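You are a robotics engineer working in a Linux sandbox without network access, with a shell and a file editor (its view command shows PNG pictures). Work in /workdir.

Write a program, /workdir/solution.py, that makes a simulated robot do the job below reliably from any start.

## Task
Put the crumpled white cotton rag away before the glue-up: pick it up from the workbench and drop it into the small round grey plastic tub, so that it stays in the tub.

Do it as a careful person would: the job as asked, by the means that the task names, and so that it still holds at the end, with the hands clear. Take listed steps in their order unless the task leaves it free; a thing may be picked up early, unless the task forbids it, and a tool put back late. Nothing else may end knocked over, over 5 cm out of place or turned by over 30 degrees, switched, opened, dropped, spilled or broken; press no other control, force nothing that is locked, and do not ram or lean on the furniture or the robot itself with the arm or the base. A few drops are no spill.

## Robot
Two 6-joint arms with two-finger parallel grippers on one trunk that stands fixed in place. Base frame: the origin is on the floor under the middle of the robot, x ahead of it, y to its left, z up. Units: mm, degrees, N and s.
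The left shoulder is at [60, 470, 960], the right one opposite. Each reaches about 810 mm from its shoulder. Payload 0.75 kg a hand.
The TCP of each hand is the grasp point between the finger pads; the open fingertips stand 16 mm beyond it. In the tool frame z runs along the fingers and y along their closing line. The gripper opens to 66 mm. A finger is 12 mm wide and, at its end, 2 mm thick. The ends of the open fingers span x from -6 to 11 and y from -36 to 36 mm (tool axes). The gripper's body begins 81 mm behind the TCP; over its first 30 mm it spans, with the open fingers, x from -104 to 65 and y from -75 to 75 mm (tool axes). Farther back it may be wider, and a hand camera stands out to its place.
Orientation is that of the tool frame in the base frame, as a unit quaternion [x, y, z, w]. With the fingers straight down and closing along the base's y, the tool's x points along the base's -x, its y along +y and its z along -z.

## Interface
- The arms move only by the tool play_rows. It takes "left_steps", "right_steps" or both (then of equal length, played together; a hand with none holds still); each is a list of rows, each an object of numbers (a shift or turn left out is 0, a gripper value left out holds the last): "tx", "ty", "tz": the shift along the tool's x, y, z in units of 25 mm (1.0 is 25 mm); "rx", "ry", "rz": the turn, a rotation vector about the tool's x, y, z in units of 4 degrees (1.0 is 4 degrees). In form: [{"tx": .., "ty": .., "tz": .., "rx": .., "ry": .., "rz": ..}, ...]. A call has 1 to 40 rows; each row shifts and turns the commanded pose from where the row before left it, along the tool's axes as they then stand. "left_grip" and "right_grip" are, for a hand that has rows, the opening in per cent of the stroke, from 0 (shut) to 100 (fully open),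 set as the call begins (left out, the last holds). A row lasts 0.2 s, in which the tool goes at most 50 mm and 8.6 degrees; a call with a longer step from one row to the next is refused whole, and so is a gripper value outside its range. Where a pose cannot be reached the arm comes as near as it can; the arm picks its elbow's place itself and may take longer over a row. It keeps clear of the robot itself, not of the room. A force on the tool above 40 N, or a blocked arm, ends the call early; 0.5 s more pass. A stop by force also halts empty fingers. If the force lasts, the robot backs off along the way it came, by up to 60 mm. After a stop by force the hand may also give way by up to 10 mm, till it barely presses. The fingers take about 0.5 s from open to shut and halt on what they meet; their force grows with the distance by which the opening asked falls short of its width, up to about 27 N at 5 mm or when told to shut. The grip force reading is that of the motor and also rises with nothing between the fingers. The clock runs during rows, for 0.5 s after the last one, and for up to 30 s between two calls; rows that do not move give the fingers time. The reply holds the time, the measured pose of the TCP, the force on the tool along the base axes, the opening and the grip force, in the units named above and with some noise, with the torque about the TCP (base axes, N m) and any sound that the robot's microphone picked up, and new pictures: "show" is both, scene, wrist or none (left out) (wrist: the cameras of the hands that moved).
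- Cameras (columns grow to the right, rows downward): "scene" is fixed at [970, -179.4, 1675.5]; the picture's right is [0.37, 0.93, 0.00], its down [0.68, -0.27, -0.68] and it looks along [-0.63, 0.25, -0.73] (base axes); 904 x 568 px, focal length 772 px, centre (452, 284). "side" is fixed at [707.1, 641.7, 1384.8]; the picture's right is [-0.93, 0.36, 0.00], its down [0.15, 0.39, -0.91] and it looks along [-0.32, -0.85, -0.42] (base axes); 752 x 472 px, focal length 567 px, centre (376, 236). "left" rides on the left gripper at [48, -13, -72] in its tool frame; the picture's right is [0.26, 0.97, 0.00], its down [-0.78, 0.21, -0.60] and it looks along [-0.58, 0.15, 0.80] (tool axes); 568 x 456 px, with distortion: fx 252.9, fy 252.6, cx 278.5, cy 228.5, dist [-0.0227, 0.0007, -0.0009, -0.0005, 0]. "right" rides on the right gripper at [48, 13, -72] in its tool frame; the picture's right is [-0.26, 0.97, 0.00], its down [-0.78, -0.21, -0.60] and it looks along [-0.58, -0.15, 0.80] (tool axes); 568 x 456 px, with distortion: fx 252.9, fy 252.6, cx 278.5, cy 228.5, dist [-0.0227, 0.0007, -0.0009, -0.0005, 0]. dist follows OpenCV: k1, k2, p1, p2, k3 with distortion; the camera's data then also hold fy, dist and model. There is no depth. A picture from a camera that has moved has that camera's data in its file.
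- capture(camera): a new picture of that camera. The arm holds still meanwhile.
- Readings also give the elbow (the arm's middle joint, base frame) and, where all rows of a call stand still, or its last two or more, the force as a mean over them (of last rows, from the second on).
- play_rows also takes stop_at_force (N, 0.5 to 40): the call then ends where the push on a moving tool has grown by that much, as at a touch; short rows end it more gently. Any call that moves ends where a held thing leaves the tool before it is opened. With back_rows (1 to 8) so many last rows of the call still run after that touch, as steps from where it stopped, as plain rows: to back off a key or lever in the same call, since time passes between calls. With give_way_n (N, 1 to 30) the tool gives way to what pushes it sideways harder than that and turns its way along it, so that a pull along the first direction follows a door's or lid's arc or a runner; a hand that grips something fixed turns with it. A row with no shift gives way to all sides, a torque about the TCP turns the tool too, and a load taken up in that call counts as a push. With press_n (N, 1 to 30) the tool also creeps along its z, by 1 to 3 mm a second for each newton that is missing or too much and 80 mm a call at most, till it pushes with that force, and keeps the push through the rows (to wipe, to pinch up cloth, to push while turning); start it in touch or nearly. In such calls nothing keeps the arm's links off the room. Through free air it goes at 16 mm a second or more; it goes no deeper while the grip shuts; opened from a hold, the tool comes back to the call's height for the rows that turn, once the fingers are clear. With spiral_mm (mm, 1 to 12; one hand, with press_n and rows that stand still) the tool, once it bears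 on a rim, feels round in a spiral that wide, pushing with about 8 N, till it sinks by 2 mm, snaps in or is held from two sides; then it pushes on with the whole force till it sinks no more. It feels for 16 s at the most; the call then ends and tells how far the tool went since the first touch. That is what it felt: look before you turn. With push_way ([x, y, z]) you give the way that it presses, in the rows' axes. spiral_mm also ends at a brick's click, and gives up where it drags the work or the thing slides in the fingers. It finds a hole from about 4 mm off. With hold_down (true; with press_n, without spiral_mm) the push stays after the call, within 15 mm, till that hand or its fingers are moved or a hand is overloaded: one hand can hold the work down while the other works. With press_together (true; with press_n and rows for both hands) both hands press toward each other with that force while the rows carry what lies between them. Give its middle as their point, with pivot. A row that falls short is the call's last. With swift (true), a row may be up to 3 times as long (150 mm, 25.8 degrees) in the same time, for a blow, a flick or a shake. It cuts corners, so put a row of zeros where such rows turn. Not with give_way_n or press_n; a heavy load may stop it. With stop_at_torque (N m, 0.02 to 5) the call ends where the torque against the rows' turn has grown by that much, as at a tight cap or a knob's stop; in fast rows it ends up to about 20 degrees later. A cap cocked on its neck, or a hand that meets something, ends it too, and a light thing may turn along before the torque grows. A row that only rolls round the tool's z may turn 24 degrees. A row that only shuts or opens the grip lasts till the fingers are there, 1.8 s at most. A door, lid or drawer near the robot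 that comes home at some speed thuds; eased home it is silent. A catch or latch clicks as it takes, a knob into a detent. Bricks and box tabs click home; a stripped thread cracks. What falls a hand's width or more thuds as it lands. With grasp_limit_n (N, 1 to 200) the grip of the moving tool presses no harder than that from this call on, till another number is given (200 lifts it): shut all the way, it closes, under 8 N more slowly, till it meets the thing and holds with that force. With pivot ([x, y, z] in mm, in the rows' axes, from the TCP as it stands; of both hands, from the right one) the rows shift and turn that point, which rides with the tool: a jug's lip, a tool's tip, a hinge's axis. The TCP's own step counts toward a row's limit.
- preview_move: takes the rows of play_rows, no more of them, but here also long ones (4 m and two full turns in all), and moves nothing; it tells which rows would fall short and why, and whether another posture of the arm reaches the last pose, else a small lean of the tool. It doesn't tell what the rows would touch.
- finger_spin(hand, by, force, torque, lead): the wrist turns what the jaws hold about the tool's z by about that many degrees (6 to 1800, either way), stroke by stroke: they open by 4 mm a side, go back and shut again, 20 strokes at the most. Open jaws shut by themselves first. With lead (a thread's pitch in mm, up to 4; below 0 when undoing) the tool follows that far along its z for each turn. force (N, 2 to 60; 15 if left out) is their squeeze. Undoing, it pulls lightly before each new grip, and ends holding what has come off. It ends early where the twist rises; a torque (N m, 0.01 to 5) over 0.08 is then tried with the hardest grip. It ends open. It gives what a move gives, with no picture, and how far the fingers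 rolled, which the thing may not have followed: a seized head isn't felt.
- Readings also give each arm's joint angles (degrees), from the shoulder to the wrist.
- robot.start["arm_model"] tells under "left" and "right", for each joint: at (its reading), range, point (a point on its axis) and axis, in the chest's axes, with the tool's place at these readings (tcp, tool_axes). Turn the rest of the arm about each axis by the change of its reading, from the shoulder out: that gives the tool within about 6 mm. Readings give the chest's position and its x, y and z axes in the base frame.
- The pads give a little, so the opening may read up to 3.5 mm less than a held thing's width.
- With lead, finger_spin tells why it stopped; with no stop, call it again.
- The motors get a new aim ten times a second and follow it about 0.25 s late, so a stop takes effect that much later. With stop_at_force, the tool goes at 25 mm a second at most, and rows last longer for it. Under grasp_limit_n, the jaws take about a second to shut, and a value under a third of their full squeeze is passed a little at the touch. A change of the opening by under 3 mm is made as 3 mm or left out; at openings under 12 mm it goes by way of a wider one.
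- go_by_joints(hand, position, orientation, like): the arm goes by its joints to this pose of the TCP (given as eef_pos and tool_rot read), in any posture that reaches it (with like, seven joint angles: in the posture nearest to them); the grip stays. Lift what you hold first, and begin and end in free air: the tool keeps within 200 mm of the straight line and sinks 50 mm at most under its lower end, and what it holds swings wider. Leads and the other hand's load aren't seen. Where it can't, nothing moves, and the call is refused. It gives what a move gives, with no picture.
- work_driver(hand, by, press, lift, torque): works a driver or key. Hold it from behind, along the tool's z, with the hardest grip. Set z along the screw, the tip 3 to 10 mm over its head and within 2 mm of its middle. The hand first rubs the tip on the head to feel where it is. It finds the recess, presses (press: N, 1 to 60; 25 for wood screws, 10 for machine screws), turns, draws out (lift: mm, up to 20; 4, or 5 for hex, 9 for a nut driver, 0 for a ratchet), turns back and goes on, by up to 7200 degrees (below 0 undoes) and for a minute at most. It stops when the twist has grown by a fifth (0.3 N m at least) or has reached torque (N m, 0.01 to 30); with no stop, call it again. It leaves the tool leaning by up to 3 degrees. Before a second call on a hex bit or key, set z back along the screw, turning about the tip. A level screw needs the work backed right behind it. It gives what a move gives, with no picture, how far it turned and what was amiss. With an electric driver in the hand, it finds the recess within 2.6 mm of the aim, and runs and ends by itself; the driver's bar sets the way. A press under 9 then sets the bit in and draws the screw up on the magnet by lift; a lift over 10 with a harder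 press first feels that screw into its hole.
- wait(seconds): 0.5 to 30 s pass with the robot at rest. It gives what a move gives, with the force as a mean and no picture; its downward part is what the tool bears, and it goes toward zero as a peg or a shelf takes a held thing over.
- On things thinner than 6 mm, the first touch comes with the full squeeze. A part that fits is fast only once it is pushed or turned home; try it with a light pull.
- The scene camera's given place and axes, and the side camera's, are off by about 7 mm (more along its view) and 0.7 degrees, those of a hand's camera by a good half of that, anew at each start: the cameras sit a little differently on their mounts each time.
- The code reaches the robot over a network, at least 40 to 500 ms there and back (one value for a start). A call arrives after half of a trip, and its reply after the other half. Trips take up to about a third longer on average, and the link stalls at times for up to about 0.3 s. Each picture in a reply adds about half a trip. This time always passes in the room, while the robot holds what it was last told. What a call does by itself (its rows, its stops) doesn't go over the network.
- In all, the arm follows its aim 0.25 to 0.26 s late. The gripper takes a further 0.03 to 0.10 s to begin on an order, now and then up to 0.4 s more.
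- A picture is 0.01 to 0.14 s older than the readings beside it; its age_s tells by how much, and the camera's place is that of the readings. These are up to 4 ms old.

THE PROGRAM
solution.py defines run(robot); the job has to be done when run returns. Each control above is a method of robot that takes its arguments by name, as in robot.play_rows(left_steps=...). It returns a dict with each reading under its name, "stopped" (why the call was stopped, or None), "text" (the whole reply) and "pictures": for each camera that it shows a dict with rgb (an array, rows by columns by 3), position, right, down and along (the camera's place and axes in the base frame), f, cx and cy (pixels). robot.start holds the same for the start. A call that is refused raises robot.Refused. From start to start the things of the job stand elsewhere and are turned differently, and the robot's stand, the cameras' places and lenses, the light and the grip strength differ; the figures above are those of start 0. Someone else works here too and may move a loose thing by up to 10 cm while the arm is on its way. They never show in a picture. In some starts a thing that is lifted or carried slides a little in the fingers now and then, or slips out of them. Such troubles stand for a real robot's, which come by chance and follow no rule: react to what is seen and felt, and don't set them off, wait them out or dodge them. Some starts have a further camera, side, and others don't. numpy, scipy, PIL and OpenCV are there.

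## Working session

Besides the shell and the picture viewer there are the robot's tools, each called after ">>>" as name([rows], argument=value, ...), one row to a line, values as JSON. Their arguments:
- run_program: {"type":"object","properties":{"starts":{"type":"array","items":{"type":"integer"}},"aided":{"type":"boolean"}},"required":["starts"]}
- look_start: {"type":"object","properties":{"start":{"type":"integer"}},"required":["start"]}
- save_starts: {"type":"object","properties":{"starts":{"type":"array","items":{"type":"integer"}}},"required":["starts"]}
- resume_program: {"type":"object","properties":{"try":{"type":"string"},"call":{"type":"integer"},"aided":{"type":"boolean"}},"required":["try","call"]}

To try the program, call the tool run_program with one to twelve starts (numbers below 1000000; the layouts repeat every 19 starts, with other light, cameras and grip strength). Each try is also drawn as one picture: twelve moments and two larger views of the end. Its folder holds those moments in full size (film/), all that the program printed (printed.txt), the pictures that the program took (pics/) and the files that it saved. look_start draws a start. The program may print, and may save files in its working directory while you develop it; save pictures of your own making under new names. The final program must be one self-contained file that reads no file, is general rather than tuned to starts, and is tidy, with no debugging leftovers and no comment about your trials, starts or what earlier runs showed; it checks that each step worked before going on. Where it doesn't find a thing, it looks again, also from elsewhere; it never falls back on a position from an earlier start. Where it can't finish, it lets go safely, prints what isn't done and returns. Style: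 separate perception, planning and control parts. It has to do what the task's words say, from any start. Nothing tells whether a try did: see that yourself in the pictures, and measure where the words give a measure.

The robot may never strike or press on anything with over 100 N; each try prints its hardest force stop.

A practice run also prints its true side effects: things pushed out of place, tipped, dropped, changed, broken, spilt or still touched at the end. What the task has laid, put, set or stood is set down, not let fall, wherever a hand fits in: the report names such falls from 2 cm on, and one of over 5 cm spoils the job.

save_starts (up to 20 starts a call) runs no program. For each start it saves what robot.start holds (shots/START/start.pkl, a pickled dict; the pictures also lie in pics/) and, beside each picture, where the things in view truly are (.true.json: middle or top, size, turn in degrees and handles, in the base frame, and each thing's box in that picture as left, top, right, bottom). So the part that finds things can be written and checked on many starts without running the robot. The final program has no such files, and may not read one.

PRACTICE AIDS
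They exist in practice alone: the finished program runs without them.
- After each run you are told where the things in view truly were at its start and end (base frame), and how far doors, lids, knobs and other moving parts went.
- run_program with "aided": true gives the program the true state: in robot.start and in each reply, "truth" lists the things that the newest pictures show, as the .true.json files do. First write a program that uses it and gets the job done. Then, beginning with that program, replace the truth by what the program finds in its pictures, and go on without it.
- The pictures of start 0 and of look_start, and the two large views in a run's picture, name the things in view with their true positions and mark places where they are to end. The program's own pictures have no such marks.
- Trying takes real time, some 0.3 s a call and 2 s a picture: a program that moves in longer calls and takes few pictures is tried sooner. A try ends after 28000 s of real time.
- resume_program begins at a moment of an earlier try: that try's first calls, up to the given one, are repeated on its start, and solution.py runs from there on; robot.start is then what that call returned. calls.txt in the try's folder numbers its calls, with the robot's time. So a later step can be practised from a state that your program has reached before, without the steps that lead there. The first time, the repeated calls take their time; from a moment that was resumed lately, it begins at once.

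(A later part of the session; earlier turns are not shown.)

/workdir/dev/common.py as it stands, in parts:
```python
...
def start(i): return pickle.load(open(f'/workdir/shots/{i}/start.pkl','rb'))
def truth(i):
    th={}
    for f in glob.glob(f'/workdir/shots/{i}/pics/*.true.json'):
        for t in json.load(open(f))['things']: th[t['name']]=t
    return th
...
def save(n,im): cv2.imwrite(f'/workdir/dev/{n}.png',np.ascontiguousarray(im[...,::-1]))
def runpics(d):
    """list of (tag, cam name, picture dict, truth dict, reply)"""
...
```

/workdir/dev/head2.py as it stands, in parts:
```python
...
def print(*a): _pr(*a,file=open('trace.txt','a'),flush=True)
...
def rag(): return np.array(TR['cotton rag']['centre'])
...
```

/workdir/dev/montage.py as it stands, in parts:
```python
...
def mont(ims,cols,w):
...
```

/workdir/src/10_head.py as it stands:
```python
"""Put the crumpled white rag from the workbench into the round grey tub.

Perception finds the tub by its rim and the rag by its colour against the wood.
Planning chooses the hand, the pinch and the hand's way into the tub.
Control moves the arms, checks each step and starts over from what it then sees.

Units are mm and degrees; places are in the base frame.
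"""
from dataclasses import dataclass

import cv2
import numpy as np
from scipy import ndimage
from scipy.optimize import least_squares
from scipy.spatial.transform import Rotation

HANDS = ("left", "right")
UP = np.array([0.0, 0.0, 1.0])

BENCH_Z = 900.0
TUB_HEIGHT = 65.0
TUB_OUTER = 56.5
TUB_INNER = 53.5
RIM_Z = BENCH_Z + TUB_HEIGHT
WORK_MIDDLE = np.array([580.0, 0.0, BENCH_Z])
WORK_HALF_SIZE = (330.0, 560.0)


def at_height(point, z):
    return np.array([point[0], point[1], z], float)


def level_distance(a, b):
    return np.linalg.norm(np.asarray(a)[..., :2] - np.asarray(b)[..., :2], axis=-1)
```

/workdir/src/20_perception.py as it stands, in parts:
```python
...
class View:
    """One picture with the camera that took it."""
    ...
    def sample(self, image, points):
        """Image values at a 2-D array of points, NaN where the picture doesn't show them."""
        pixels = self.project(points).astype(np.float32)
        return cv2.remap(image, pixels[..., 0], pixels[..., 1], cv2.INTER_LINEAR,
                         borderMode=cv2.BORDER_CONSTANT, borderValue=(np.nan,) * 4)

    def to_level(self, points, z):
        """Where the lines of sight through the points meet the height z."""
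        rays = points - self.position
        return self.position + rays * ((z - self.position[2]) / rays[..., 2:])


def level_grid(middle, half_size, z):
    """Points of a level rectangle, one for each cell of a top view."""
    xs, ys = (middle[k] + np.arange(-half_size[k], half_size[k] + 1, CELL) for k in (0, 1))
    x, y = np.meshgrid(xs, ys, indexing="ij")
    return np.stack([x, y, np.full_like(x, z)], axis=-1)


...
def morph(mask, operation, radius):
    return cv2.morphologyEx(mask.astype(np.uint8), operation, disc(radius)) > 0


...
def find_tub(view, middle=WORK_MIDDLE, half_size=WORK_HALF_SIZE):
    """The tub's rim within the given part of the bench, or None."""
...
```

```bash
cd /workdir; cat dev/common.py; cat dev/head2.py; cat solution.py | tail -90; cat dev/t_tub.py
```

```text
import pickle,json,glob,cv2,numpy as np,os,sys
sys.path.insert(0,'/workdir'); sys.path.insert(0,'/workdir/dev')
from montage import mont
def start(i): return pickle.load(open(f'/workdir/shots/{i}/start.pkl','rb'))
def truth(i):
    th={}
    for f in glob.glob(f'/workdir/shots/{i}/pics/*.true.json'):
        for t in json.load(open(f))['things']: th[t['name']]=t
    return th
def load(png):
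    d=json.load(open(png[:-4]+'.json')); d={k:(np.array(v) if isinstance(v,list) else v) for k,v in d.items()}
    d['rgb']=cv2.imread(png)[...,::-1].copy(); return d
def proj(c,P):
    d=np.asarray(P,float)-c['position']; z=d@c['along']
    x=d@c['right']/z; y=d@c['down']/z
    if 'dist' in c:
        k1,k2,p1,p2,k3=c['dist']; r=x*x+y*y; k=1+k1*r+k2*r*r+k3*r**3
        x,y=x*k+2*p1*x*y+p2*(r+2*x*x),y*k+p1*(r+2*y*y)+2*p2*x*y
    return np.stack([c['f']*x+c['cx'],c.get('fy',c['f'])*y+c['cy']],-1)
def save(n,im): cv2.imwrite(f'/workdir/dev/{n}.png',np.ascontiguousarray(im[...,::-1]))
def runpics(d):
    """list of (tag, cam name, picture dict, truth dict, reply)"""
    L=pickle.load(open(d+'/log.pkl','rb')); out=[]
    files={}
    for f in sorted(glob.glob(d+'/pics/*.png')): files.setdefault(f.split('_')[-1][:-4],[]).append(f)
    for tag,rep,tr in L:
        for c,p in rep.get('pictures',{}).items():
            f=files[c].pop(0); q=dict(p); q['rgb']=cv2.imread(f)[...,::-1].copy(); q['file']=f
            out.append((tag,c,q,tr,rep))
    return out
def ring(c,r=56.5,z=965,n=60):
    a=np.linspace(0,2*np.pi,n,endpoint=False)
    return np.stack([c[0]+r*np.cos(a),c[1]+r*np.sin(a),0*a+z],-1)
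def dots(im,uv,col=(255,0,0),r=1):
    for p in uv:
        if np.all(np.abs(p)<3000): cv2.circle(im,(int(round(p[0])),int(round(p[1]))),r,col,-1)
import numpy as np, pickle
from scipy.spatial.transform import Rotation as Rot
SH={'left':np.array([60,470,960.]),'right':np.array([60,-470,960.])}
Z=np.array([0,0,1.])
def orient(phi,t):
    t=np.radians(t)
    z=np.array([np.sin(t)*np.cos(phi),np.sin(t)*np.sin(phi),-np.cos(t)])
    y=np.array([-np.sin(phi),np.cos(phi),0])
    return np.column_stack([np.cross(y,z),y,z])
def lean(hand,p,lim=588,lo=0):
    d=p-SH[hand]; phi=np.arctan2(d[1],d[0])
    for t in np.arange(lo,80,1.):
        R=orient(phi,t)
        if np.linalg.norm(d-200*R[:,2])<=lim: break
    return phi,t
def pose(hand,p,lo=0,lim=588):
    return np.array(p,float),orient(*lean(hand,p,lim,lo))
def uv(hand,p):
    d=p-SH[hand]; phi=np.arctan2(d[1],d[0])
    return np.array([np.cos(phi),np.sin(phi),0]),np.array([-np.sin(phi),np.cos(phi),0])
def at(p,z): return np.array([p[0],p[1],z],float)
LOG=[]
_pr=print
def print(*a): _pr(*a,file=open('trace.txt','a'),flush=True)
TR={}
def note(tag,rep):
    for t in rep.get('truth') or []: TR[t['name']]=t
    LOG.append((tag,{k:(v if k!='pictures' else {c:{a:b for a,b in p.items() if a!='rgb'} for c,p in v.items()}) for k,v in rep.items()},dict(TR)))
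class Arm:
    def __init__(s,robot,hand):
        s.r=robot; s.h=hand; s.take(robot.start); s.p=s.mp.copy(); s.R=s.mR.copy()
    def take(s,rep):
        s.rep=rep; s.mp=np.array(rep[s.h+'_eef_pos']); s.mR=Rot.from_quat(rep[s.h+'_tool_rot']).as_matrix()
    def go(s,*poses,step=25,tag='',hold=0,**kw):
        path=[(s.p,s.R)]
        for p,R in poses:
            p0,R0=path[-1]
            rv=Rot.from_matrix(R0.T@R).as_rotvec()
            n=int(max(1,np.ceil(np.linalg.norm(p-p0)/step),np.ceil(np.degrees(np.linalg.norm(rv))/6)))
            cyl=lambda q:np.array([np.hypot(*(q-SH[s.h])[:2]),np.arctan2(*(q-SH[s.h])[1::-1]),q[2]])
            c0,c1=cyl(p0),cyl(p)
            for i in range(1,n+1):
                c=c0+(c1-c0)*i/n
                path.append((np.array([SH[s.h][0]+c[0]*np.cos(c[1]),SH[s.h][1]+c[0]*np.sin(c[1]),c[2]]),R0@Rot.from_rotvec(rv*i/n).as_matrix()))
        rows=[]
        for (p0,R0),(p1,R1) in zip(path,path[1:]):
            t=R0.T@(p1-p0)/25; r=np.degrees(Rot.from_matrix(R0.T@R1).as_rotvec())/4
            rows.append(dict(zip(['tx','ty','tz','rx','ry','rz'],map(float,[*t,*r]))))
        rows+=[{'tx':0.}]*hold
        if 'grip' in kw: kw[s.h+'_grip']=kw.pop('grip')
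        rep=s.r.play_rows(**{s.h+'_steps':rows},**kw)
        s.take(rep); p,R=path[-1]
        s.p,s.R=min(path,key=lambda q:np.linalg.norm(q[0]-s.mp)) if rep['stopped'] else path[-1]
        print(s.h[0],tag,'t',rep['time'],'cmd',np.round(p),'err',np.round(s.mp-p,1),'lean',round(np.degrees(np.arccos(min(1,-R[2,2])))),'F',rep[s.h+'_wrist_force'],'w',rep[s.h+'_width'],rep[s.h+'_grip_force'],rep['stopped'] or '',[l for l in rep['text'].split('\n') if not l.startswith(('left_','right_','chest','time','left joints','right joints','stopped'))] or '')
        note(tag,rep)
        return rep
def rag(): return np.array(TR['cotton rag']['centre'])
def tub(): return np.array(TR['duct end cap']['centre'])
def say(tag):
    r=TR['cotton rag']; t=tub()
    print('   TRUE',tag,'rag',r['centre'],'top',r['top_z'],'tub',t,TR['duct end cap']['yaw'],'corner r',[(round(float(np.hypot(c[0]-t[0],c[1]-t[1]))),c[2]) for c in r['corners']+r['own_corners']])
def snap(robot,tag,*cams):
    for c in cams:
        if c in robot.start['pictures']: note(tag,robot.capture(camera=c))
from scipy.spatial.transform import Rotation as Rot
SH={'left':np.array([60,470,960.]),'right':np.array([60,-470,960.])}
Z=np.array([0,0,1.])
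def orient(phi,t):
    t=np.radians(t)
    z=np.array([np.sin(t)*np.cos(phi),np.sin(t)*np.sin(phi),-np.cos(t)])
    y=np.array([-np.sin(phi),np.cos(phi),0])
    return np.column_stack([np.cross(y,z),y,z])
def lean(hand,p,lim=588,lo=0):
    d=p-SH[hand]; phi=np.arctan2(d[1],d[0])
    for t in np.arange(lo,80,1.):
        R=orient(phi,t)
        if np.linalg.norm(d-200*R[:,2])<=lim: break
    return phi,t
def pose(hand,p,lo=0,lim=588):
    return np.array(p,float),orient(*lean(hand,p,lim,lo))
def uv(hand,p):
    d=p-SH[hand]; phi=np.arctan2(d[1],d[0])
    return np.array([np.cos(phi),np.sin(phi),0]),np.array([-np.sin(phi),np.cos(phi),0])
def at(p,z): return np.array([p[0],p[1],z],float)
LOG=[]
_pr=print
def print(*a): _pr(*a,file=open('trace.txt','a'),flush=True)
TR={}
def note(tag,rep):
    for t in rep.get('truth') or []: TR[t['name']]=t
    LOG.append((tag,{k:(v if k!='pictures' else {c:{a:b for a,b in p.items() if a!='rgb'} for c,p in v.items()}) for k,v in rep.items()},dict(TR)))
class Arm:
    def __init__(s,robot,hand):
        s.r=robot; s.h=hand; s.take(robot.start); s.p=s.mp.copy(); s.R=s.mR.copy()
    def take(s,rep):
        s.rep=rep; s.mp=np.array(rep[s.h+'_eef_pos']); s.mR=Rot.from_quat(rep[s.h+'_tool_rot']).as_matrix()
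    def go(s,*poses,step=25,tag='',hold=0,**kw):
        path=[(s.p,s.R)]
        for p,R in poses:
            p0,R0=path[-1]
            rv=Rot.from_matrix(R0.T@R).as_rotvec()
            n=int(max(1,np.ceil(np.linalg.norm(p-p0)/step),np.ceil(np.degrees(np.linalg.norm(rv))/6)))
            cyl=lambda q:np.array([np.hypot(*(q-SH[s.h])[:2]),np.arctan2(*(q-SH[s.h])[1::-1]),q[2]])
            c0,c1=cyl(p0),cyl(p)
            for i in range(1,n+1):
                c=c0+(c1-c0)*i/n
                path.append((np.array([SH[s.h][0]+c[0]*np.cos(c[1]),SH[s.h][1]+c[0]*np.sin(c[1]),c[2]]),R0@Rot.from_rotvec(rv*i/n).as_matrix()))
        rows=[]
        for (p0,R0),(p1,R1) in zip(path,path[1:]):
            t=R0.T@(p1-p0)/25; r=np.degrees(Rot.from_matrix(R0.T@R1).as_rotvec())/4
            rows.append(dict(zip(['tx','ty','tz','rx','ry','rz'],map(float,[*t,*r]))))
        rows+=[{'tx':0.}]*hold
        if 'grip' in kw: kw[s.h+'_grip']=kw.pop('grip')
        rep=s.r.play_rows(**{s.h+'_steps':rows},**kw)
        s.take(rep); p,R=path[-1]
        s.p,s.R=min(path,key=lambda q:np.linalg.norm(q[0]-s.mp)) if rep['stopped'] else path[-1]
        print(s.h[0],tag,'t',rep['time'],'cmd',np.round(p),'err',np.round(s.mp-p,1),'lean',round(np.degrees(np.arccos(min(1,-R[2,2])))),'F',rep[s.h+'_wrist_force'],'w',rep[s.h+'_width'],rep[s.h+'_grip_force'],rep['stopped'] or '',[l for l in rep['text'].split('\n') if not l.startswith(('left_','right_','chest','time','left joints','right joints','stopped'))] or '')
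        note(tag,rep)
        return rep
def rag(): return np.array(TR['cotton rag']['centre'])
def tub(): return np.array(TR['duct end cap']['centre'])
def say(tag):
    r=TR['cotton rag']; t=tub()
    print('   TRUE',tag,'rag',r['centre'],'top',r['top_z'],'tub',t,TR['duct end cap']['yaw'],'corner r',[(round(float(np.hypot(c[0]-t[0],c[1]-t[1]))),c[2]) for c in r['corners']+r['own_corners']])
def snap(robot,tag,*cams):
    for c in cams:
        if c in robot.start['pictures']: note(tag,robot.capture(camera=c))
def rolled(P,deg): return P[0],P[1]@Rot.from_rotvec([0,0,np.radians(deg)]).as_matrix()
def run(robot):
    note('start',robot.start); say('start')
    rng=np.random.default_rng(int(abs(robot.start['pictures']['scene']['position'][0])*10))
    a=Arm(robot,'left'); b=Arm(robot,'right')
    ur,vr=uv('right',tub()); park=pose('right',at(tub()-260*ur,1140))
    b.go(park,tag='watch')
    u,v=uv('left',tub())
    a.go(pose('left',at(tub()-130*u,1100),lo=40),pose('left',at(tub()-78*u,1043),lo=42),tag='aim',show='both'); say('aim')
    u,v=uv('left',rag()); g=at(rag()+5*u,908); p,R=pose('left',g,lim=592); t=lean('left',g,592)[1]
    a.go(pose('left',at(g-100*u,1070),lo=t-12),pose('left',at(g-75*u,1000),lo=t-12),tag='pre',show='both'); say('pre')
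    u,v=uv('left',rag()); g=at(rag()+rng.uniform(-30,5)*u+rng.uniform(-20,20)*v,912); p,R=pose('left',g,lim=592); t=lean('left',g,592)[1]
    a.go(pose('left',at(g-10*u,960),lo=t,lim=594),(g,R),tag='down',step=10,hold=1)
    a.go((g,R),tag='shut',grip=0,hold=2)
    a.go(pose('left',at(g-30*u,1070),lo=t,lim=592),tag='lift',step=15,show='wrist'); say('lift')
    u,v=uv('left',tub()); an=rng.uniform(0,6.28); c=tub()+rng.uniform(20,55)*(np.cos(an)*u+np.sin(an)*v)-10*u
    t=lean('left',at(c,995),594)[1]
    a.go(pose('left',at(c-20*u,1080),lo=t),pose('left',at(c,995),lo=t,lim=596),tag='in',step=15); say('in')
    a.go((a.p,a.R),tag='open',grip=100,hold=2)
    c=tub()
    a.go(pose('left',at(c-50*u,1070),lo=t),pose('left',at(c-130*u,1090)),tag='away',show='both',step=20); say('away')
    a.go(rolled(pose('left',at(c-70*u,1100),lo=36),165),tag='top',show='wrist')
    a.go(pose('left',at(c-300*u,1130)),tag='back',show='scene')
    ur,vr=uv('right',tub())
    b.go(pose('right',at(tub()-110*ur,1090)),tag='check',show='wrist')
    b.go(rolled(pose('right',at(tub()-55*ur,1080),lo=36),165),tag='top',show='wrist'); say('end')
    pickle.dump(LOG,open('log.pkl','wb'))
from common import *
import time,warnings
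exec(open('/workdir/src/10_head.py').read()+open('/workdir/src/20_perception.py').read())
import collections
res=collections.defaultdict(list)
def one(key,name,c,p,t,local):
    v=View(c,p); t0=time.time()
    r=find_tub(v,t+[20,-15,0],(110,110)) if local else find_tub(v)
    e=None if r is None else r.centre-[t[0],t[1],965]
    res[key].append((name,e,None if r is None else r.seen.mean(),None if r is None else r.tilt,time.time()-t0))
if 'starts' in sys.argv:
  for i in range(100):
    s=start(i); t=np.array(truth(i)['duct end cap']['centre'])
    for c in ('scene','side'): one(('start',c),i,c,s['pictures'][c],t,False)
else:
  for d in sorted(glob.glob('/workdir/runs/009*')+glob.glob('/workdir/runs/010*')):
    for tag,c,p,tr,rep in runpics(d):
        if tag=='start' or (c=='left' and tag not in('aim','away','top')): continue
        one((tag,c),d[-11:],c,p,np.array(tr['duct end cap']['centre']),True)
np.set_printoptions(precision=1,suppress=True)
for k,v in res.items():
    ok=[x for x in v if x[1] is not None and np.hypot(*x[1][:2])<40]
    E=np.array([x[1] for x in ok]).reshape(-1,3)
    print(k,len(v),'miss',[x[0] for x in v if x[1] is None],'wrong',[(x[0],x[1],round(x[2],2)) for x in v if x[1] is not None and np.hypot(*x[1][:2])>=40])
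    if len(E): print('      mean',E.mean(0),'sd',E.std(0),'max',np.abs(E).max(0),'seen min/med %.2f %.2f'%(min(x[2] for x in ok),np.median([x[2] for x in ok])),'tilt sd',np.std([x[3] for x in ok],0),'t %.2f'%np.mean([x[4] for x in v]))
```

View /workdir/start0/pics/000_scene.png

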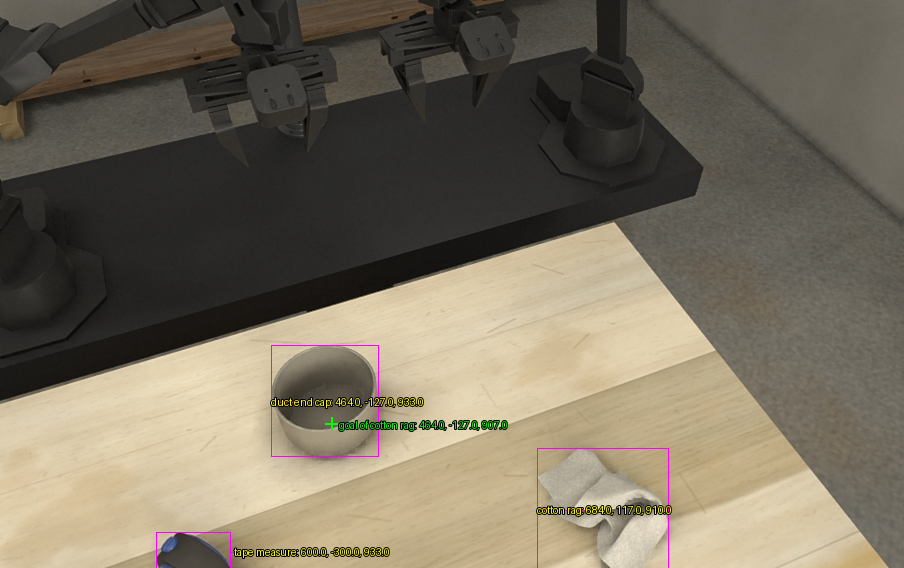

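```bash
cd /workdir; cat dev/montage.py; ls runs/009_start1 runs/009_start1/pics; cat runs/009_start1/trace.txt | cut -c1-260; cat shots/0/pics/000_scene.true.json | head -80; nproc
```

```text
import pickle,cv2,numpy as np,sys
def mont(ims,cols,w):
    out=[]
    h=None
    for n,im in ims:
        h=h or int(im.shape[0]*w/im.shape[1])
        t=cv2.resize(im,(w,h),interpolation=cv2.INTER_AREA).copy()
        cv2.putText(t,str(n),(4,18),0,0.6,(255,0,0),2)
        out.append(t)
    while len(out)%cols: out.append(np.zeros_like(out[0]))
    return np.vstack([np.hstack(out[i:i+cols]) for i in range(0,len(out),cols)])
if __name__=='__main__':
    for cam,cols,w in [('scene',4,480),('side',4,480),('left',5,380),('right',5,380)]:
        ims=[]
        for i in range(20):
            s=pickle.load(open(f'shots/{i}/start.pkl','rb'))
            if cam in s['pictures']: ims.append((i,s['pictures'][cam]['rgb']))
        cv2.imwrite(f'dev/m_{cam}.png',mont(ims,cols,w)[...,::-1])
runs/009_start1:
calls.txt
film
film.png
log.pkl
pics
printed.txt
solution.py
trace.txt

runs/009_start1/pics:
000_left.json
000_left.png
000_right.json
000_right.png
000_scene.json
000_scene.png
000_side.json
000_side.png
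001_right.json
001_right.png
001_scene.json
001_scene.png
002_left.json
002_left.png
002_scene.json
002_scene.png
003_left.json
003_left.png
003_scene.json
003_scene.png
004_left.json
004_left.png
008_left.json
008_left.png
008_scene.json
008_scene.png
009_right.json
009_right.png
010_left.json
010_left.png
010_scene.json
010_scene.png
011_right.json
011_right.png
012_side.json
012_side.png
013_left.json
013_left.png
013_scene.json
013_scene.png
014_right.json
014_right.png
015_left.json
015_left.png
015_scene.json
015_scene.png
016_right.json
016_right.png
018_left.json
018_left.png
018_scene.json
018_scene.png
019_right.json
019_right.png
019_scene.json
019_scene.png
020_side.json
020_side.png
   TRUE start rag [734.0, 167.0, 910.0] top 939.0 tub [513. -15. 933.] -80.0 corner r [(206, 903.0), (345, 901.0), (349, 909.0), (246, 906.0), (345, 901.0), (231, 901.0), (206, 903.0), (288, 901.0)]
r watch t 3.1 cmd [ 351. -178. 1130.] err [ 0.6 -3.3  0.1] lean 0 F [-15.2, -14.2, -14.4] w 66.0 0.0  
   TRUE watch rag [734.0, 167.0, 910.0] top 939.0 tub [513. -15. 933.] -80.0 corner r [(206, 903.0), (345, 901.0), (349, 909.0), (246, 906.0), (345, 901.0), (231, 901.0), (206, 903.0), (288, 901.0)]
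l look t 6.3 cmd [ 561.  245. 1070.] err [-2.   1.5  0.6] lean 14 F [-18.0, 7.6, -7.8] w 66.0 0.1  
   TRUE look rag [734.0, 167.0, 910.0] top 939.0 tub [513. -15. 933.] -80.0 corner r [(206, 903.0), (345, 901.0), (349, 909.0), (246, 906.0), (345, 901.0), (231, 901.0), (206, 903.0), (288, 901.0)]
l pre t 8.6 cmd [ 675.  194. 1000.] err [-2.   2.4  0.3] lean 40 F [-24.2, 12.4, -5.0] w 66.0 0.0  
   TRUE pre rag [734.0, 167.0, 910.0] top 939.0 tub [513. -15. 933.] -80.0 corner r [(206, 903.0), (345, 901.0), (349, 909.0), (246, 906.0), (345, 901.0), (231, 901.0), (206, 903.0), (288, 901.0)]
l pre2 t 10.8 cmd [729. 169. 960.] err [-1.   1.2 -2.3] lean 52 F [-28.4, 13.6, -1.9] w 66.0 0.0  
   TRUE pre2 rag [735.0, 167.0, 910.0] top 938.0 tub [513. -15. 933.] -80.0 corner r [(206, 903.0), (345, 901.0), (351, 908.0), (246, 906.0), (345, 901.0), (231, 901.0), (206, 903.0), (291, 901.0)]
l down t 13.4 cmd [739. 165. 908.] err [ 1.5 -0.  18.2] lean 52 F [-14.1, 6.2, 8.8] w 66.0 0.0  
l shut t 19.8 cmd [739. 165. 908.] err [ 4.2  3.1 17.4] lean 52 F [-6.1, 4.8, 7.7] w 6.6 3.5  
l lift t 22.8 cmd [ 711.  177. 1070.] err [  3.1  -1.1 -33. ] lean 56 F [-1.9, -0.1, -8.1] w 4.2 32.9  
   TRUE lift rag [721.0, 177.0, 1015.0] top 1045.0 tub [513. -15. 933.] -80.0 corner r [(331, 998.0), (331, 998.0), (249, 1015.0), (241, 1015.0), (331, 998.0), (268, 977.0), (244, 973.0), (282, 1022.0)]
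l short t 27.2 cmd [ 438.   65. 1070.] err [  5.1  -1.4 -13.7] lean 19 F [17.6, -19.4, 7.5] w 4.2 33.3  
   TRUE short rag [439.0, 75.0, 1036.0] top 1078.0 tub [513. -15. 933.] -80.0 corner r [(59, 1009.0), (55, 977.0), (174, 1074.0), (169, 1063.0), (55, 977.0), (134, 998.0), (164, 1015.0), (152, 1068.0)]
l over t 30.2 cmd [ 489.   11. 1060.] err [-0.4  2.9 -0.4] lean 33 F [-18.0, 20.1, -9.4] w 4.2 33.0  
   TRUE over rag [489.0, 20.0, 1037.0] top 1073.0 tub [513. -15. 933.] -80.0 corner r [(23, 1025.0), (33, 992.0), (107, 1059.0), (104, 1059.0), (33, 992.0), (51, 996.0), (84, 1005.0), (84, 1059.0)]
l in t 36.9 cmd [520. -22. 980.] err [-1.1  1.4  0.7] lean 34 F [-21.3, 23.0, -7.2] w 4.2 33.3  
   TRUE in rag [518.0, -15.0, 957.0] top 993.0 tub [513. -15. 933.] -80.0 corner r [(51, 940.0), (52, 918.0), (41, 978.0), (55, 972.0), (48, 905.0), (12, 917.0), (43, 926.0), (41, 978.0)]
l open t 39.5 cmd [520. -22. 980.] err [-0.6  0.3  0.7] lean 34 F [-20.5, 22.5, -7.1] w 65.7 0.1  
l away t 44.0 cmd [ 397.  109. 1110.] err [  2.2  -3.1 -11.5] lean 6 F [-2.3, 3.2, -7.7] w 65.7 0.0  
   TRUE away rag [518.0, -7.0, 920.0] top 943.0 tub [513. -15. 933.] -80.0 corner r [(51, 929.0), (51, 927.0), (52, 925.0), (52, 913.0), (49, 905.0), (35, 905.0), (52, 913.0), (50, 908.0)]
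r check t 46.2 cmd [ 435.  -93. 1090.] err [-0.3 -2.7 -2.7] lean 13 F [-18.5, -19.1, -12.6] w 66.0 0.0  
   TRUE end rag [518.0, -7.0, 920.0] top 943.0 tub [513. -15. 933.] -80.0 corner r [(51, 929.0), (51, 927.0), (52, 925.0), (52, 913.0), (49, 905.0), (35, 905.0), (52, 913.0), (50, 908.0)]
{"time_s": 0.0, "things": [{"name": "cotton rag", "centre": [684.0, 117.0, 910.0], "corners": [[625.0, 62.0, 903.0], [767.0, 98.0, 901.0], [726.0, 163.0, 909.0], [616.0, 126.0, 906.0]], "top_z": 939.0, "own_corners": [[767.0, 98.0, 901.0], [660.0, 55.0, 901.0], [625.0, 62.0, 903.0], [651.0, 153.0, 901.0]], "lies_open": 0.44, "box": [537, 448, 668, 568]}, {"name": "duct end cap", "centre": [464.0, -127.0, 933.0], "size": [116.0, 113.0, 65.0], "yaw": 42.0, "tilt": 0, "foot_top_z": [900.0, 965.0], "box": [271, 345, 378, 456]}, {"name": "tape measure", "centre": [600.0, -300.0, 933.0], "size": [72.0, 32.0, 67.0], "yaw": -140.0, "tilt": 1, "foot_top_z": [900.0, 967.0], "box": [156, 532, 230, 568]}]}2
```

```bash
cd /workdir; cat > src/21_rag.py <<'EOF'


class TopView:
    """A part of the bench as seen from above, sorted by colour into wood, cloth and dark things."""

    def __init__(self, view, middle, half_size, z):
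        red, green, blue = view.rgb.transpose(2, 0, 1)
        # Shade makes the wood warmer; with the brightness added in, all of it has one tone.
        tone = np.log((red + green) / (2 * blue)) + 0.28 * np.log(view.grey)
        self.grid = level_grid(middle, half_size, z)
        self.grey = view.sample(view.grey, self.grid)
        self.shown = np.isfinite(self.grey)
        glare = view.sample(np.maximum(red, green), self.grid) > 253
        tone = view.sample(tone, self.grid)
        lit = self.shown & ~glare
        warm = tone[lit & (tone > np.percentile(tone[lit], 90) - 0.12)] if lit.any() else [np.nan]
        self.tone = tone - np.median(warm)
        self.wood = (self.tone > -0.07) | glare
        self.dark = morph(self.tone < -0.40, cv2.MORPH_OPEN, 5)
        self.pale = (self.tone < -0.09) & ~glare


@dataclass
class Rag:
    """The cells that the rag covers in one camera's top view."""
    cells: np.ndarray
    whole: bool
    score: float

    @property
    def centre(self):
        return self.cells.mean(axis=0)


def tub_outline(view, rim, grid):
    """Which points of a level grid the tub hides from the camera."""
    hidden = np.zeros(grid.shape[:2], bool)
    for drop in np.linspace(0, TUB_HEIGHT, 8):
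        sight = view.to_level(grid, rim.centre[2] - drop)
        hidden |= level_distance(sight, rim.centre) < TUB_OUTER + 5
    return hidden


def find_rag(view, rim=None, middle=WORK_MIDDLE, half_size=WORK_HALF_SIZE, debug=None):
    """The rag within the given part of the bench and outside the tub, or None."""
    top = TopView(view, middle, half_size, BENCH_Z + RAG_MIDDLE_HEIGHT)
    wood = morph(top.wood, cv2.MORPH_OPEN, 8)
    if not wood.any():
        return None
    unseen = ~top.shown | morph(top.dark, cv2.MORPH_DILATE, 4)
    if rim is not None:
        unseen |= tub_outline(view, rim, top.grid)
    cloth = morph(morph(top.pale & ~unseen, cv2.MORPH_OPEN, 4), cv2.MORPH_CLOSE, 6)
    labels, count = ndimage.label(morph(ndimage.binary_fill_holes(cloth), cv2.MORPH_OPEN, 8))
    found = []
    for label in range(1, count + 1):
        blob = labels == label
        area = blob.sum() * CELL ** 2
        if not 1500 < area < 30000:
            continue
        border = morph(blob, cv2.MORPH_DILATE, 12) & ~morph(blob, cv2.MORPH_DILATE, 6)
        if (border & top.wood).sum() < 10:
            continue
        on_wood = (border & top.wood).sum() / (border & top.shown).sum()
        brightness = np.nanpercentile(top.grey[blob], 70) / np.median(top.grey[border & top.wood])
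        tone = np.nanmedian(top.tone[blob])
        hid = (border & unseen).sum() / border.sum()
        score = min(area / 8000, 1) * on_wood * min(brightness, 1)
        found.append(Rag(top.grid[blob], hid < 0.1, score))
        if debug is not None:
            debug.append((found[-1].centre, area, on_wood, brightness, tone, hid, score))
    if debug is not None:
        debug.append((top, labels))
    return max(found, key=lambda rag: rag.score, default=None)
EOF
sed -i 's/^RIM_Z = BENCH_Z + TUB_HEIGHT/RIM_Z = BENCH_Z + TUB_HEIGHT\nRAG_MIDDLE_HEIGHT = 15.0/' src/10_head.py
cat > dev/t_rag.py <<'EOF'
from common import *
import time,warnings,collections
exec(''.join(open(f).read() for f in sorted(glob.glob('/workdir/src/[12]*.py'))))
np.set_printoptions(precision=2,suppress=True,linewidth=200)
res=collections.defaultdict(list)
def one(key,name,c,p,tr,local=False):
    v=View(c,p); t=np.array(tr['duct end cap']['centre']); r=np.array(tr['cotton rag']['centre'])
    rim=find_tub(v,t,(50,50)) or Rim(at_height(t,RIM_Z),np.zeros(2))
    dbg=[]; t0=time.time()
    f=find_rag(v,rim,*((r,(200,200)) if local else ()),debug=dbg)
    c=[d for d in dbg if len(d)>2]
    good=[d for d in c if level_distance(d[0],r)<70]; bad=[d for d in c if level_distance(d[0],r)>=70]
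    res[key].append((name,[(d[0]-r,)+d[1:] for d in good],bad,time.time()-t0))
if 'starts' in sys.argv:
  for i in range(100):
    s=start(i)
    for c in s['pictures']:
        if 'cotton rag' in truth(i): one(('start',c),i,c,s['pictures'][c],truth(i))
else:
  for d in sorted(glob.glob('/workdir/runs/009*')+glob.glob('/workdir/runs/010*')):
    for tag,c,p,tr,rep in runpics(d):
        if tag in('look','pre','aim','watch'): one((tag,c),d[-11:],c,p,tr,c=='left' and tag!='aim')
for k,v in res.items():
    print('==',k,len(v),'t %.2f'%np.mean([x[3] for x in v]),'none',[x[0] for x in v if not x[1]][:40],'split',[x[0] for x in v if len(x[1])>1])
    G=np.array([[*d[0][:2],*d[1:]] for x in v for d in x[1]])
    if len(G):
        print('   ex ey area onwood bright tone hid score'); print(np.percentile(G,[0,5,50,95,100],axis=0))
    B=sorted([(round(d[-1],2),x[0],d[0].round()[:2].tolist(),np.array(d[1:-1]).round(2).tolist()) for x in v for d in x[2]],key=lambda b:-b[0])
    print('   false',len(B)); [print('     ',b) for b in B[:6]]
EOF
cd dev; python3 -W ignore t_rag.py starts; python3 -W ignore t_rag.py
```

```text
== ('start', 'scene') 100 t 0.15 none [] split [34]
   ex ey area onwood bright tone hid score
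[[  -37.13   -28.6   2460.       0.77     0.77    -0.23     0.       0.2 ]
 [  -23.13   -21.04  6100.       0.79     0.99    -0.17     0.       0.69]
 [   -5.34    -3.49  9236.       0.95     1.08    -0.14     0.       0.94]
 [   10.42    11.9  11392.       1.       1.14    -0.12     0.21     1.  ]
 [   16.5     24.77 12216.       1.       1.27    -0.11     0.23     1.  ]]
   false 217
      (np.float64(0.8), 20, [701.0, -521.0], [9048.0, 0.95, 0.85, -0.15, 0.0])
      (np.float64(0.77), 45, [644.0, -521.0], [6808.0, 0.92, 0.98, -0.13, 0.0])
      (np.float64(0.72), 7, [658.0, -513.0], [9412.0, 0.93, 0.77, -0.14, 0.0])
      (np.float64(0.7), 93, [670.0, -499.0], [16156.0, 0.9, 0.78, -0.14, 0.0])
      (np.float64(0.61), 16, [852.0, -337.0], [10068.0, 0.93, 0.65, -0.32, 0.03])
      (np.float64(0.61), 60, [556.0, -388.0], [27560.0, 0.61, 1.05, -0.16, 0.19])
== ('start', 'right') 100 t 0.15 none [0, 1, 3, 4, 7, 8, 9, 10, 11, 12, 13, 14, 15, 17, 18, 19, 20, 21, 22, 23, 24, 26, 27, 28, 29, 30, 31, 32, 33, 34, 35, 36, 37, 38, 39, 40, 42, 43, 44, 45] split []
   ex ey area onwood bright tone hid score
[[  -61.6    -47.51  1800.       0.35     0.38    -0.35     0.26     0.08]
 [  -56.06   -41.77  1939.2      0.39     0.5     -0.31     0.33     0.09]
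 [  -16.33   -22.02  6872.       0.47     0.8     -0.17     0.47     0.27]
 [   37.06     3.93 10706.4      0.64     1.04    -0.13     0.6      0.59]
 [   38.82    16.35 12132.       0.7      1.08    -0.13     0.6      0.59]]
   false 465
      (np.float64(0.72), 29, [275.0, -429.0], [13944.0, 0.86, 0.85, -0.32, 0.16])
      (np.float64(0.69), 50, [264.0, -311.0], [12668.0, 0.7, 0.99, -0.32, 0.36])
      (np.float64(0.69), 97, [261.0, -182.0], [7260.0, 0.84, 0.91, -0.34, 0.16])
      (np.float64(0.68), 96, [264.0, -171.0], [8524.0, 0.8, 0.86, -0.35, 0.2])
      (np.float64(0.67), 77, [276.0, -426.0], [14480.0, 0.73, 0.92, -0.36, 0.31])
      (np.float64(0.66), 64, [264.0, -265.0], [12316.0, 0.66, 1.09, -0.34, 0.39])
== ('start', 'left') 100 t 0.14 none [7, 14, 29, 35, 45, 67, 79, 86] split []
   ex ey area onwood bright tone hid score
[[  -69.85   -43.9   3904.       0.59     0.63    -0.22     0.       0.26]
 [  -46.83   -34.15  9352.6      0.98     0.8     -0.18     0.       0.79]
 [   -4.32    -0.58 11752.       1.       0.94    -0.14     0.       0.93]
 [   53.17    20.57 15020.6      1.       1.03    -0.12     0.01     1.  ]
 [   63.08    24.99 15548.       1.       1.06    -0.11     0.15     1.  ]]
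   false 141
      (np.float64(1.0), 14, [757.0, 174.0], [16056.0, 1.0, 1.03, -0.13, 0.0])
      (np.float64(0.98), 67, [657.0, 165.0], [8344.0, 1.0, 0.98, -0.14, 0.0])
      (np.float64(0.89), 86, [663.0, 164.0], [8796.0, 1.0, 0.89, -0.15, 0.0])
      (np.float64(0.88), 29, [657.0, 168.0], [8436.0, 1.0, 0.88, -0.15, 0.0])
      (np.float64(0.84), 7, [754.0, 194.0], [17356.0, 1.0, 0.85, -0.19, 0.0])
      (np.float64(0.83), 45, [753.0, 185.0], [16336.0, 0.98, 0.85, -0.18, 0.0])
== ('start', 'side') 100 t 0.15 none [84] split [88, 97]
   ex ey area onwood bright tone hid score
[[  -41.16   -51.55  1632.       0.74     0.64    -0.21     0.       0.15]
 [  -22.37   -32.21  2472.       0.79     0.94    -0.18     0.       0.28]
 [   -2.87    -3.29  9692.       0.94     1.06    -0.14     0.       0.92]
 [   19.49    20.36 15300.       1.       1.17    -0.13     0.19     1.  ]
 [   40.16    53.66 18960.       1.       1.36    -0.11     0.24     1.  ]]
   false 215
      (np.float64(0.79), 62, [890.0, -273.0], [12232.0, 1.0, 0.79, -0.31, 0.0])
      (np.float64(0.76), 84, [828.0, -278.0], [15556.0, 0.95, 0.8, -0.29, 0.0])
      (np.float64(0.67), 65, [842.0, -293.0], [12988.0, 0.93, 0.72, -0.33, 0.0])
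      (np.float64(0.65), 82, [828.0, -331.0], [15688.0, 0.83, 0.78, -0.31, 0.1])
      (np.float64(0.65), 87, [665.0, -525.0], [12484.0, 0.92, 0.7, -0.15, 0.0])
      (np.float64(0.64), 80, [850.0, -337.0], [7180.0, 0.71, 1.07, -0.33, 0.1])
== ('watch', 'scene') 8 t 0.14 none [] split []
   ex ey area onwood bright tone hid score
[[  -32.81   -27.49  5180.       0.79     0.98    -0.16     0.       0.58]
 [  -30.68   -23.62  5520.2      0.82     0.98    -0.16     0.       0.62]
 [  -18.58     5.2   7926.       0.94     1.02    -0.14     0.       0.91]
 [    0.04    12.13 11096.       0.99     1.08    -0.13     0.13     0.99]
 [    1.9     12.15 11292.       1.       1.09    -0.13     0.13     1.  ]]
   false 15
      (np.float64(0.61), '009_start16', [852.0, -337.0], [10072.0, 0.92, 0.66, -0.32, 0.03])
      (np.float64(0.59), '009_start47', [711.0, -525.0], [10040.0, 0.82, 0.72, -0.15, 0.0])
      (np.float64(0.47), '009_start31', [851.0, -262.0], [6468.0, 0.79, 0.73, -0.34, 0.16])
      (np.float64(0.37), '009_start31', [291.0, 373.0], [10532.0, 0.63, 0.58, -0.32, 0.63])
      (np.float64(0.33), '009_start35', [280.0, -505.0], [6376.0, 0.64, 0.64, -0.26, 0.33])
      (np.float64(0.31), '009_start47', [657.0, -325.0], [4472.0, 0.56, 1.05, -0.2, 0.3])
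== ('watch', 'right') 8 t 0.15 none [] split []
   ex ey area onwood bright tone hid score
[[  -46.49   -54.13 10108.       0.95     0.81    -0.17     0.       0.77]
 [  -41.71   -46.74 10234.       0.96     0.82    -0.17     0.       0.79]
 [   -7.68    -6.9  11448.       0.99     0.93    -0.14     0.       0.92]
 [    3.46    39.23 13940.6      1.       1.03    -0.12     0.       0.99]
 [    5.08    40.17 14236.       1.       1.05    -0.12     0.       1.  ]]
   false 32
      (np.float64(0.32), '009_start43', [293.0, -289.0], [8660.0, 0.37, 0.88, -0.36, 0.72])
      (np.float64(0.31), '009_start31', [273.0, -180.0], [12108.0, 0.62, 0.5, -0.31, 0.46])
      (np.float64(0.28), '009_start36', [273.0, -24.0], [10164.0, 0.46, 0.6, -0.21, 0.54])
      (np.float64(0.25), '009_start21', [263.0, -177.0], [5708.0, 0.34, 1.2, -0.26, 0.65])
      (np.float64(0.24), '009_start31', [579.0, 413.0], [27528.0, 0.36, 0.68, -0.29, 0.62])
      (np.float64(0.22), '009_start21', [725.0, -487.0], [12696.0, 0.45, 0.5, -0.35, 0.55])
== ('look', 'scene') 8 t 0.14 none [] split []
   ex ey area onwood bright tone hid score
[[  -32.66   -27.47  5256.       0.78     0.96    -0.17     0.       0.6 ]
 [  -30.51   -23.63  5474.4      0.82     0.96    -0.17     0.       0.61]
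 [  -18.11     5.2   8054.       0.94     1.01    -0.15     0.       0.92]
 [   -0.11    12.44 11217.4      0.99     1.08    -0.13     0.14     0.99]
 [    1.84    12.77 11412.       1.       1.08    -0.13     0.15     1.  ]]
   false 16
      (np.float64(0.6), '009_start16', [852.0, -337.0], [10024.0, 0.92, 0.65, -0.32, 0.04])
      (np.float64(0.55), '009_start47', [712.0, -525.0], [10160.0, 0.78, 0.7, -0.15, 0.0])
      (np.float64(0.37), '009_start31', [853.0, -261.0], [6008.0, 0.71, 0.69, -0.33, 0.23])
      (np.float64(0.36), '009_start31', [291.0, 373.0], [10480.0, 0.62, 0.58, -0.32, 0.63])
      (np.float64(0.33), '009_start35', [280.0, -505.0], [6380.0, 0.64, 0.64, -0.24, 0.33])
      (np.float64(0.31), '009_start47', [658.0, -324.0], [4464.0, 0.56, 1.07, -0.2, 0.29])
== ('look', 'left') 8 t 0.03 none [] split []
   ex ey area onwood bright tone hid score
[[  -15.2    -11.05  9996.       0.95     0.73    -0.19     0.       0.72]
 [  -14.52    -9.96 10213.       0.95     0.77    -0.19     0.       0.75]
 [    2.82    -3.88 11666.       0.97     0.89    -0.16     0.       0.87]
 [   14.24     4.4  12512.8      1.       0.96    -0.13     0.       0.95]
 [   14.29     5.82 12580.       1.       0.97    -0.13     0.01     0.97]]
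   false 7
      (np.float64(0.15), '009_start35', [592.0, -45.0], [10588.0, 0.52, 0.3, -0.38, 0.44])
      (np.float64(0.07), '009_start16', [596.0, 11.0], [2072.0, 0.61, 0.46, -0.38, 0.33])
      (np.float64(0.07), '009_start43', [644.0, 18.0], [3972.0, 0.46, 0.29, -0.38, 0.49])
      (np.float64(0.05), '/009_start1', [637.0, 12.0], [3200.0, 0.46, 0.29, -0.37, 0.48])
      (np.float64(0.02), '009_start21', [550.0, -7.0], [1520.0, 0.41, 0.24, -0.39, 0.48])
      (np.float64(0.02), '009_start31', [555.0, 3.0], [1596.0, 0.41, 0.23, -0.38, 0.47])
== ('pre', 'scene') 16 t 0.14 none [] split []
   ex ey area onwood bright tone hid score
[[  -38.81   -27.26  5320.       0.62     0.69    -0.24     0.       0.32]
 [  -34.38   -18.86  5446.       0.66     0.81    -0.2      0.       0.48]
 [  -13.2      1.36  7972.       0.83     1.01    -0.15     0.08     0.82]
 [    2.32    13.29 10955.       1.       1.2     -0.13     0.34     1.  ]
 [    4.09    14.52 11420.       1.       1.28    -0.12     0.4      1.  ]]
   false 43
      (np.float64(0.63), '010_start60', [558.0, -388.0], [27068.0, 0.63, 1.05, -0.16, 0.18])
      (np.float64(0.61), '009_start47', [711.0, -525.0], [9848.0, 0.83, 0.73, -0.15, 0.0])
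      (np.float64(0.59), '009_start16', [852.0, -337.0], [10056.0, 0.9, 0.65, -0.32, 0.04])
      (np.float64(0.55), '/010_start3', [267.0, -199.0], [25684.0, 0.93, 0.6, -0.25, 0.08])
      (np.float64(0.46), '010_start60', [813.0, -249.0], [7100.0, 0.69, 0.75, -0.21, 0.24])
      (np.float64(0.41), '010_start71', [857.0, -251.0], [7360.0, 0.66, 0.68, -0.33, 0.23])
== ('pre', 'left') 16 t 0.03 none [] split []
   ex ey area onwood bright tone hid score
[[  -16.9    -16.99  8900.       0.94     0.63    -0.25     0.       0.63]
 [  -15.77   -11.92  9284.       0.95     0.67    -0.22     0.       0.65]
 [   -5.82    -0.16 11004.       0.99     0.85    -0.17     0.02     0.83]
 [    8.77    10.63 14319.       1.       0.95    -0.15     0.12     0.94]
 [   10.95    10.84 14580.       1.       0.96    -0.14     0.13     0.96]]
   false 19
      (np.float64(0.56), '010_start60', [724.0, -32.0], [8384.0, 0.81, 0.7, -0.26, 0.15])
      (np.float64(0.49), '009_start31', [724.0, -37.0], [7096.0, 0.88, 0.63, -0.34, 0.08])
      (np.float64(0.48), '010_start31', [734.0, -44.0], [6936.0, 0.99, 0.55, -0.32, 0.0])
      (np.float64(0.46), '009_start21', [724.0, -38.0], [6780.0, 0.88, 0.62, -0.36, 0.07])
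      (np.float64(0.43), '010_start21', [728.0, -42.0], [6424.0, 0.92, 0.58, -0.35, 0.04])
      (np.float64(0.37), '009_start47', [817.0, 2.0], [6512.0, 0.99, 0.46, -0.36, 0.0])
== ('aim', 'scene') 8 t 0.15 none [] split []
   ex ey area onwood bright tone hid score
[[  -30.87   -13.12  7812.       0.8      0.78    -0.23     0.       0.75]
 [  -29.31   -11.17  7847.       0.81     0.85    -0.21     0.       0.76]
 [  -13.97    -2.09  9568.       0.95     1.03    -0.14     0.06     0.92]
 [    2.4      9.43 10538.6      1.       1.22    -0.12     0.14     1.  ]
 [    3.74     9.68 10624.       1.       1.27    -0.12     0.14     1.  ]]
   false 24
      (np.float64(0.61), '010_start60', [555.0, -387.0], [28304.0, 0.61, 1.05, -0.16, 0.19])
      (np.float64(0.48), '/010_start3', [266.0, -360.0], [13828.0, 0.8, 0.6, -0.22, 0.19])
      (np.float64(0.46), '010_start60', [813.0, -249.0], [7252.0, 0.68, 0.74, -0.21, 0.24])
      (np.float64(0.45), '010_start31', [274.0, -385.0], [17572.0, 0.86, 0.52, -0.23, 0.13])
      (np.float64(0.44), '/010_start3', [724.0, -523.0], [6468.0, 0.87, 0.62, -0.18, 0.0])
      (np.float64(0.38), '010_start31', [853.0, -261.0], [6032.0, 0.73, 0.69, -0.33, 0.21])
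== ('aim', 'left') 8 t 0.15 none ['/010_start2', '010_start21', '/010_start3', '010_start71'] split []
   ex ey area onwood bright tone hid score
[[  -41.47   -36.13  3132.       0.89     0.57    -0.24     0.       0.22]
 [  -40.62   -33.8   3590.4      0.9      0.59    -0.23     0.02     0.27]
 [  -16.48   -12.29  9088.       0.99     0.77    -0.14     0.28     0.64]
 [    4.92    -0.06 12168.2      1.       0.81    -0.12     0.42     0.79]
 [    5.29     0.63 12200.       1.       0.82    -0.12     0.42     0.81]]
   false 31
      (np.float64(0.71), '010_start21', [477.0, -479.0], [21740.0, 1.0, 0.71, -0.36, 0.0])
      (np.float64(0.41), '010_start31', [869.0, -244.0], [6472.0, 0.73, 0.7, -0.34, 0.18])
      (np.float64(0.41), '010_start71', [271.0, -269.0], [14092.0, 0.84, 0.49, -0.29, 0.22])
      (np.float64(0.39), '010_start21', [780.0, -355.0], [11964.0, 0.49, 0.79, -0.14, 0.34])
      (np.float64(0.38), '/010_start2', [286.0, -361.0], [7240.0, 0.86, 0.49, -0.24, 0.53])
      (np.float64(0.33), '010_start18', [849.0, -346.0], [7252.0, 0.44, 0.83, -0.25, 0.37])
```

```bash
cd /workdir/dev; cat > v_rag.py <<'EOF'
from common import *
exec(''.join(open(f).read() for f in sorted(glob.glob('/workdir/src/[12]*.py'))))
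ims=[]
for a in sys.argv[1:]:
    i,c=a.split(':'); p=start(int(i))['pictures'][c]; v=View(c,p); dbg=[]
    find_rag(v,find_tub(v),debug=dbg); top,lab=dbg[-1]
    im=np.nan_to_num(v.sample(v.rgb,top.grid)).clip(0,255).astype(np.uint8).copy()
    cs,_=cv2.findContours((lab>0).astype(np.uint8),cv2.RETR_LIST,cv2.CHAIN_APPROX_NONE); cv2.drawContours(im,cs,-1,(255,0,0),1)
    t=cv2.applyColorMap(np.nan_to_num((top.tone+0.45)/0.6*255).clip(0,255).astype(np.uint8),cv2.COLORMAP_TURBO)[...,::-1]
    ims+=[(a,im),('',t)]
save('a',mont(ims,4,450))
EOF
python3 -W ignore v_rag.py 20:scene 45:scene 7:scene 93:scene 16:scene 60:scene 34:scene 84:side
```

```text
(no output)
```

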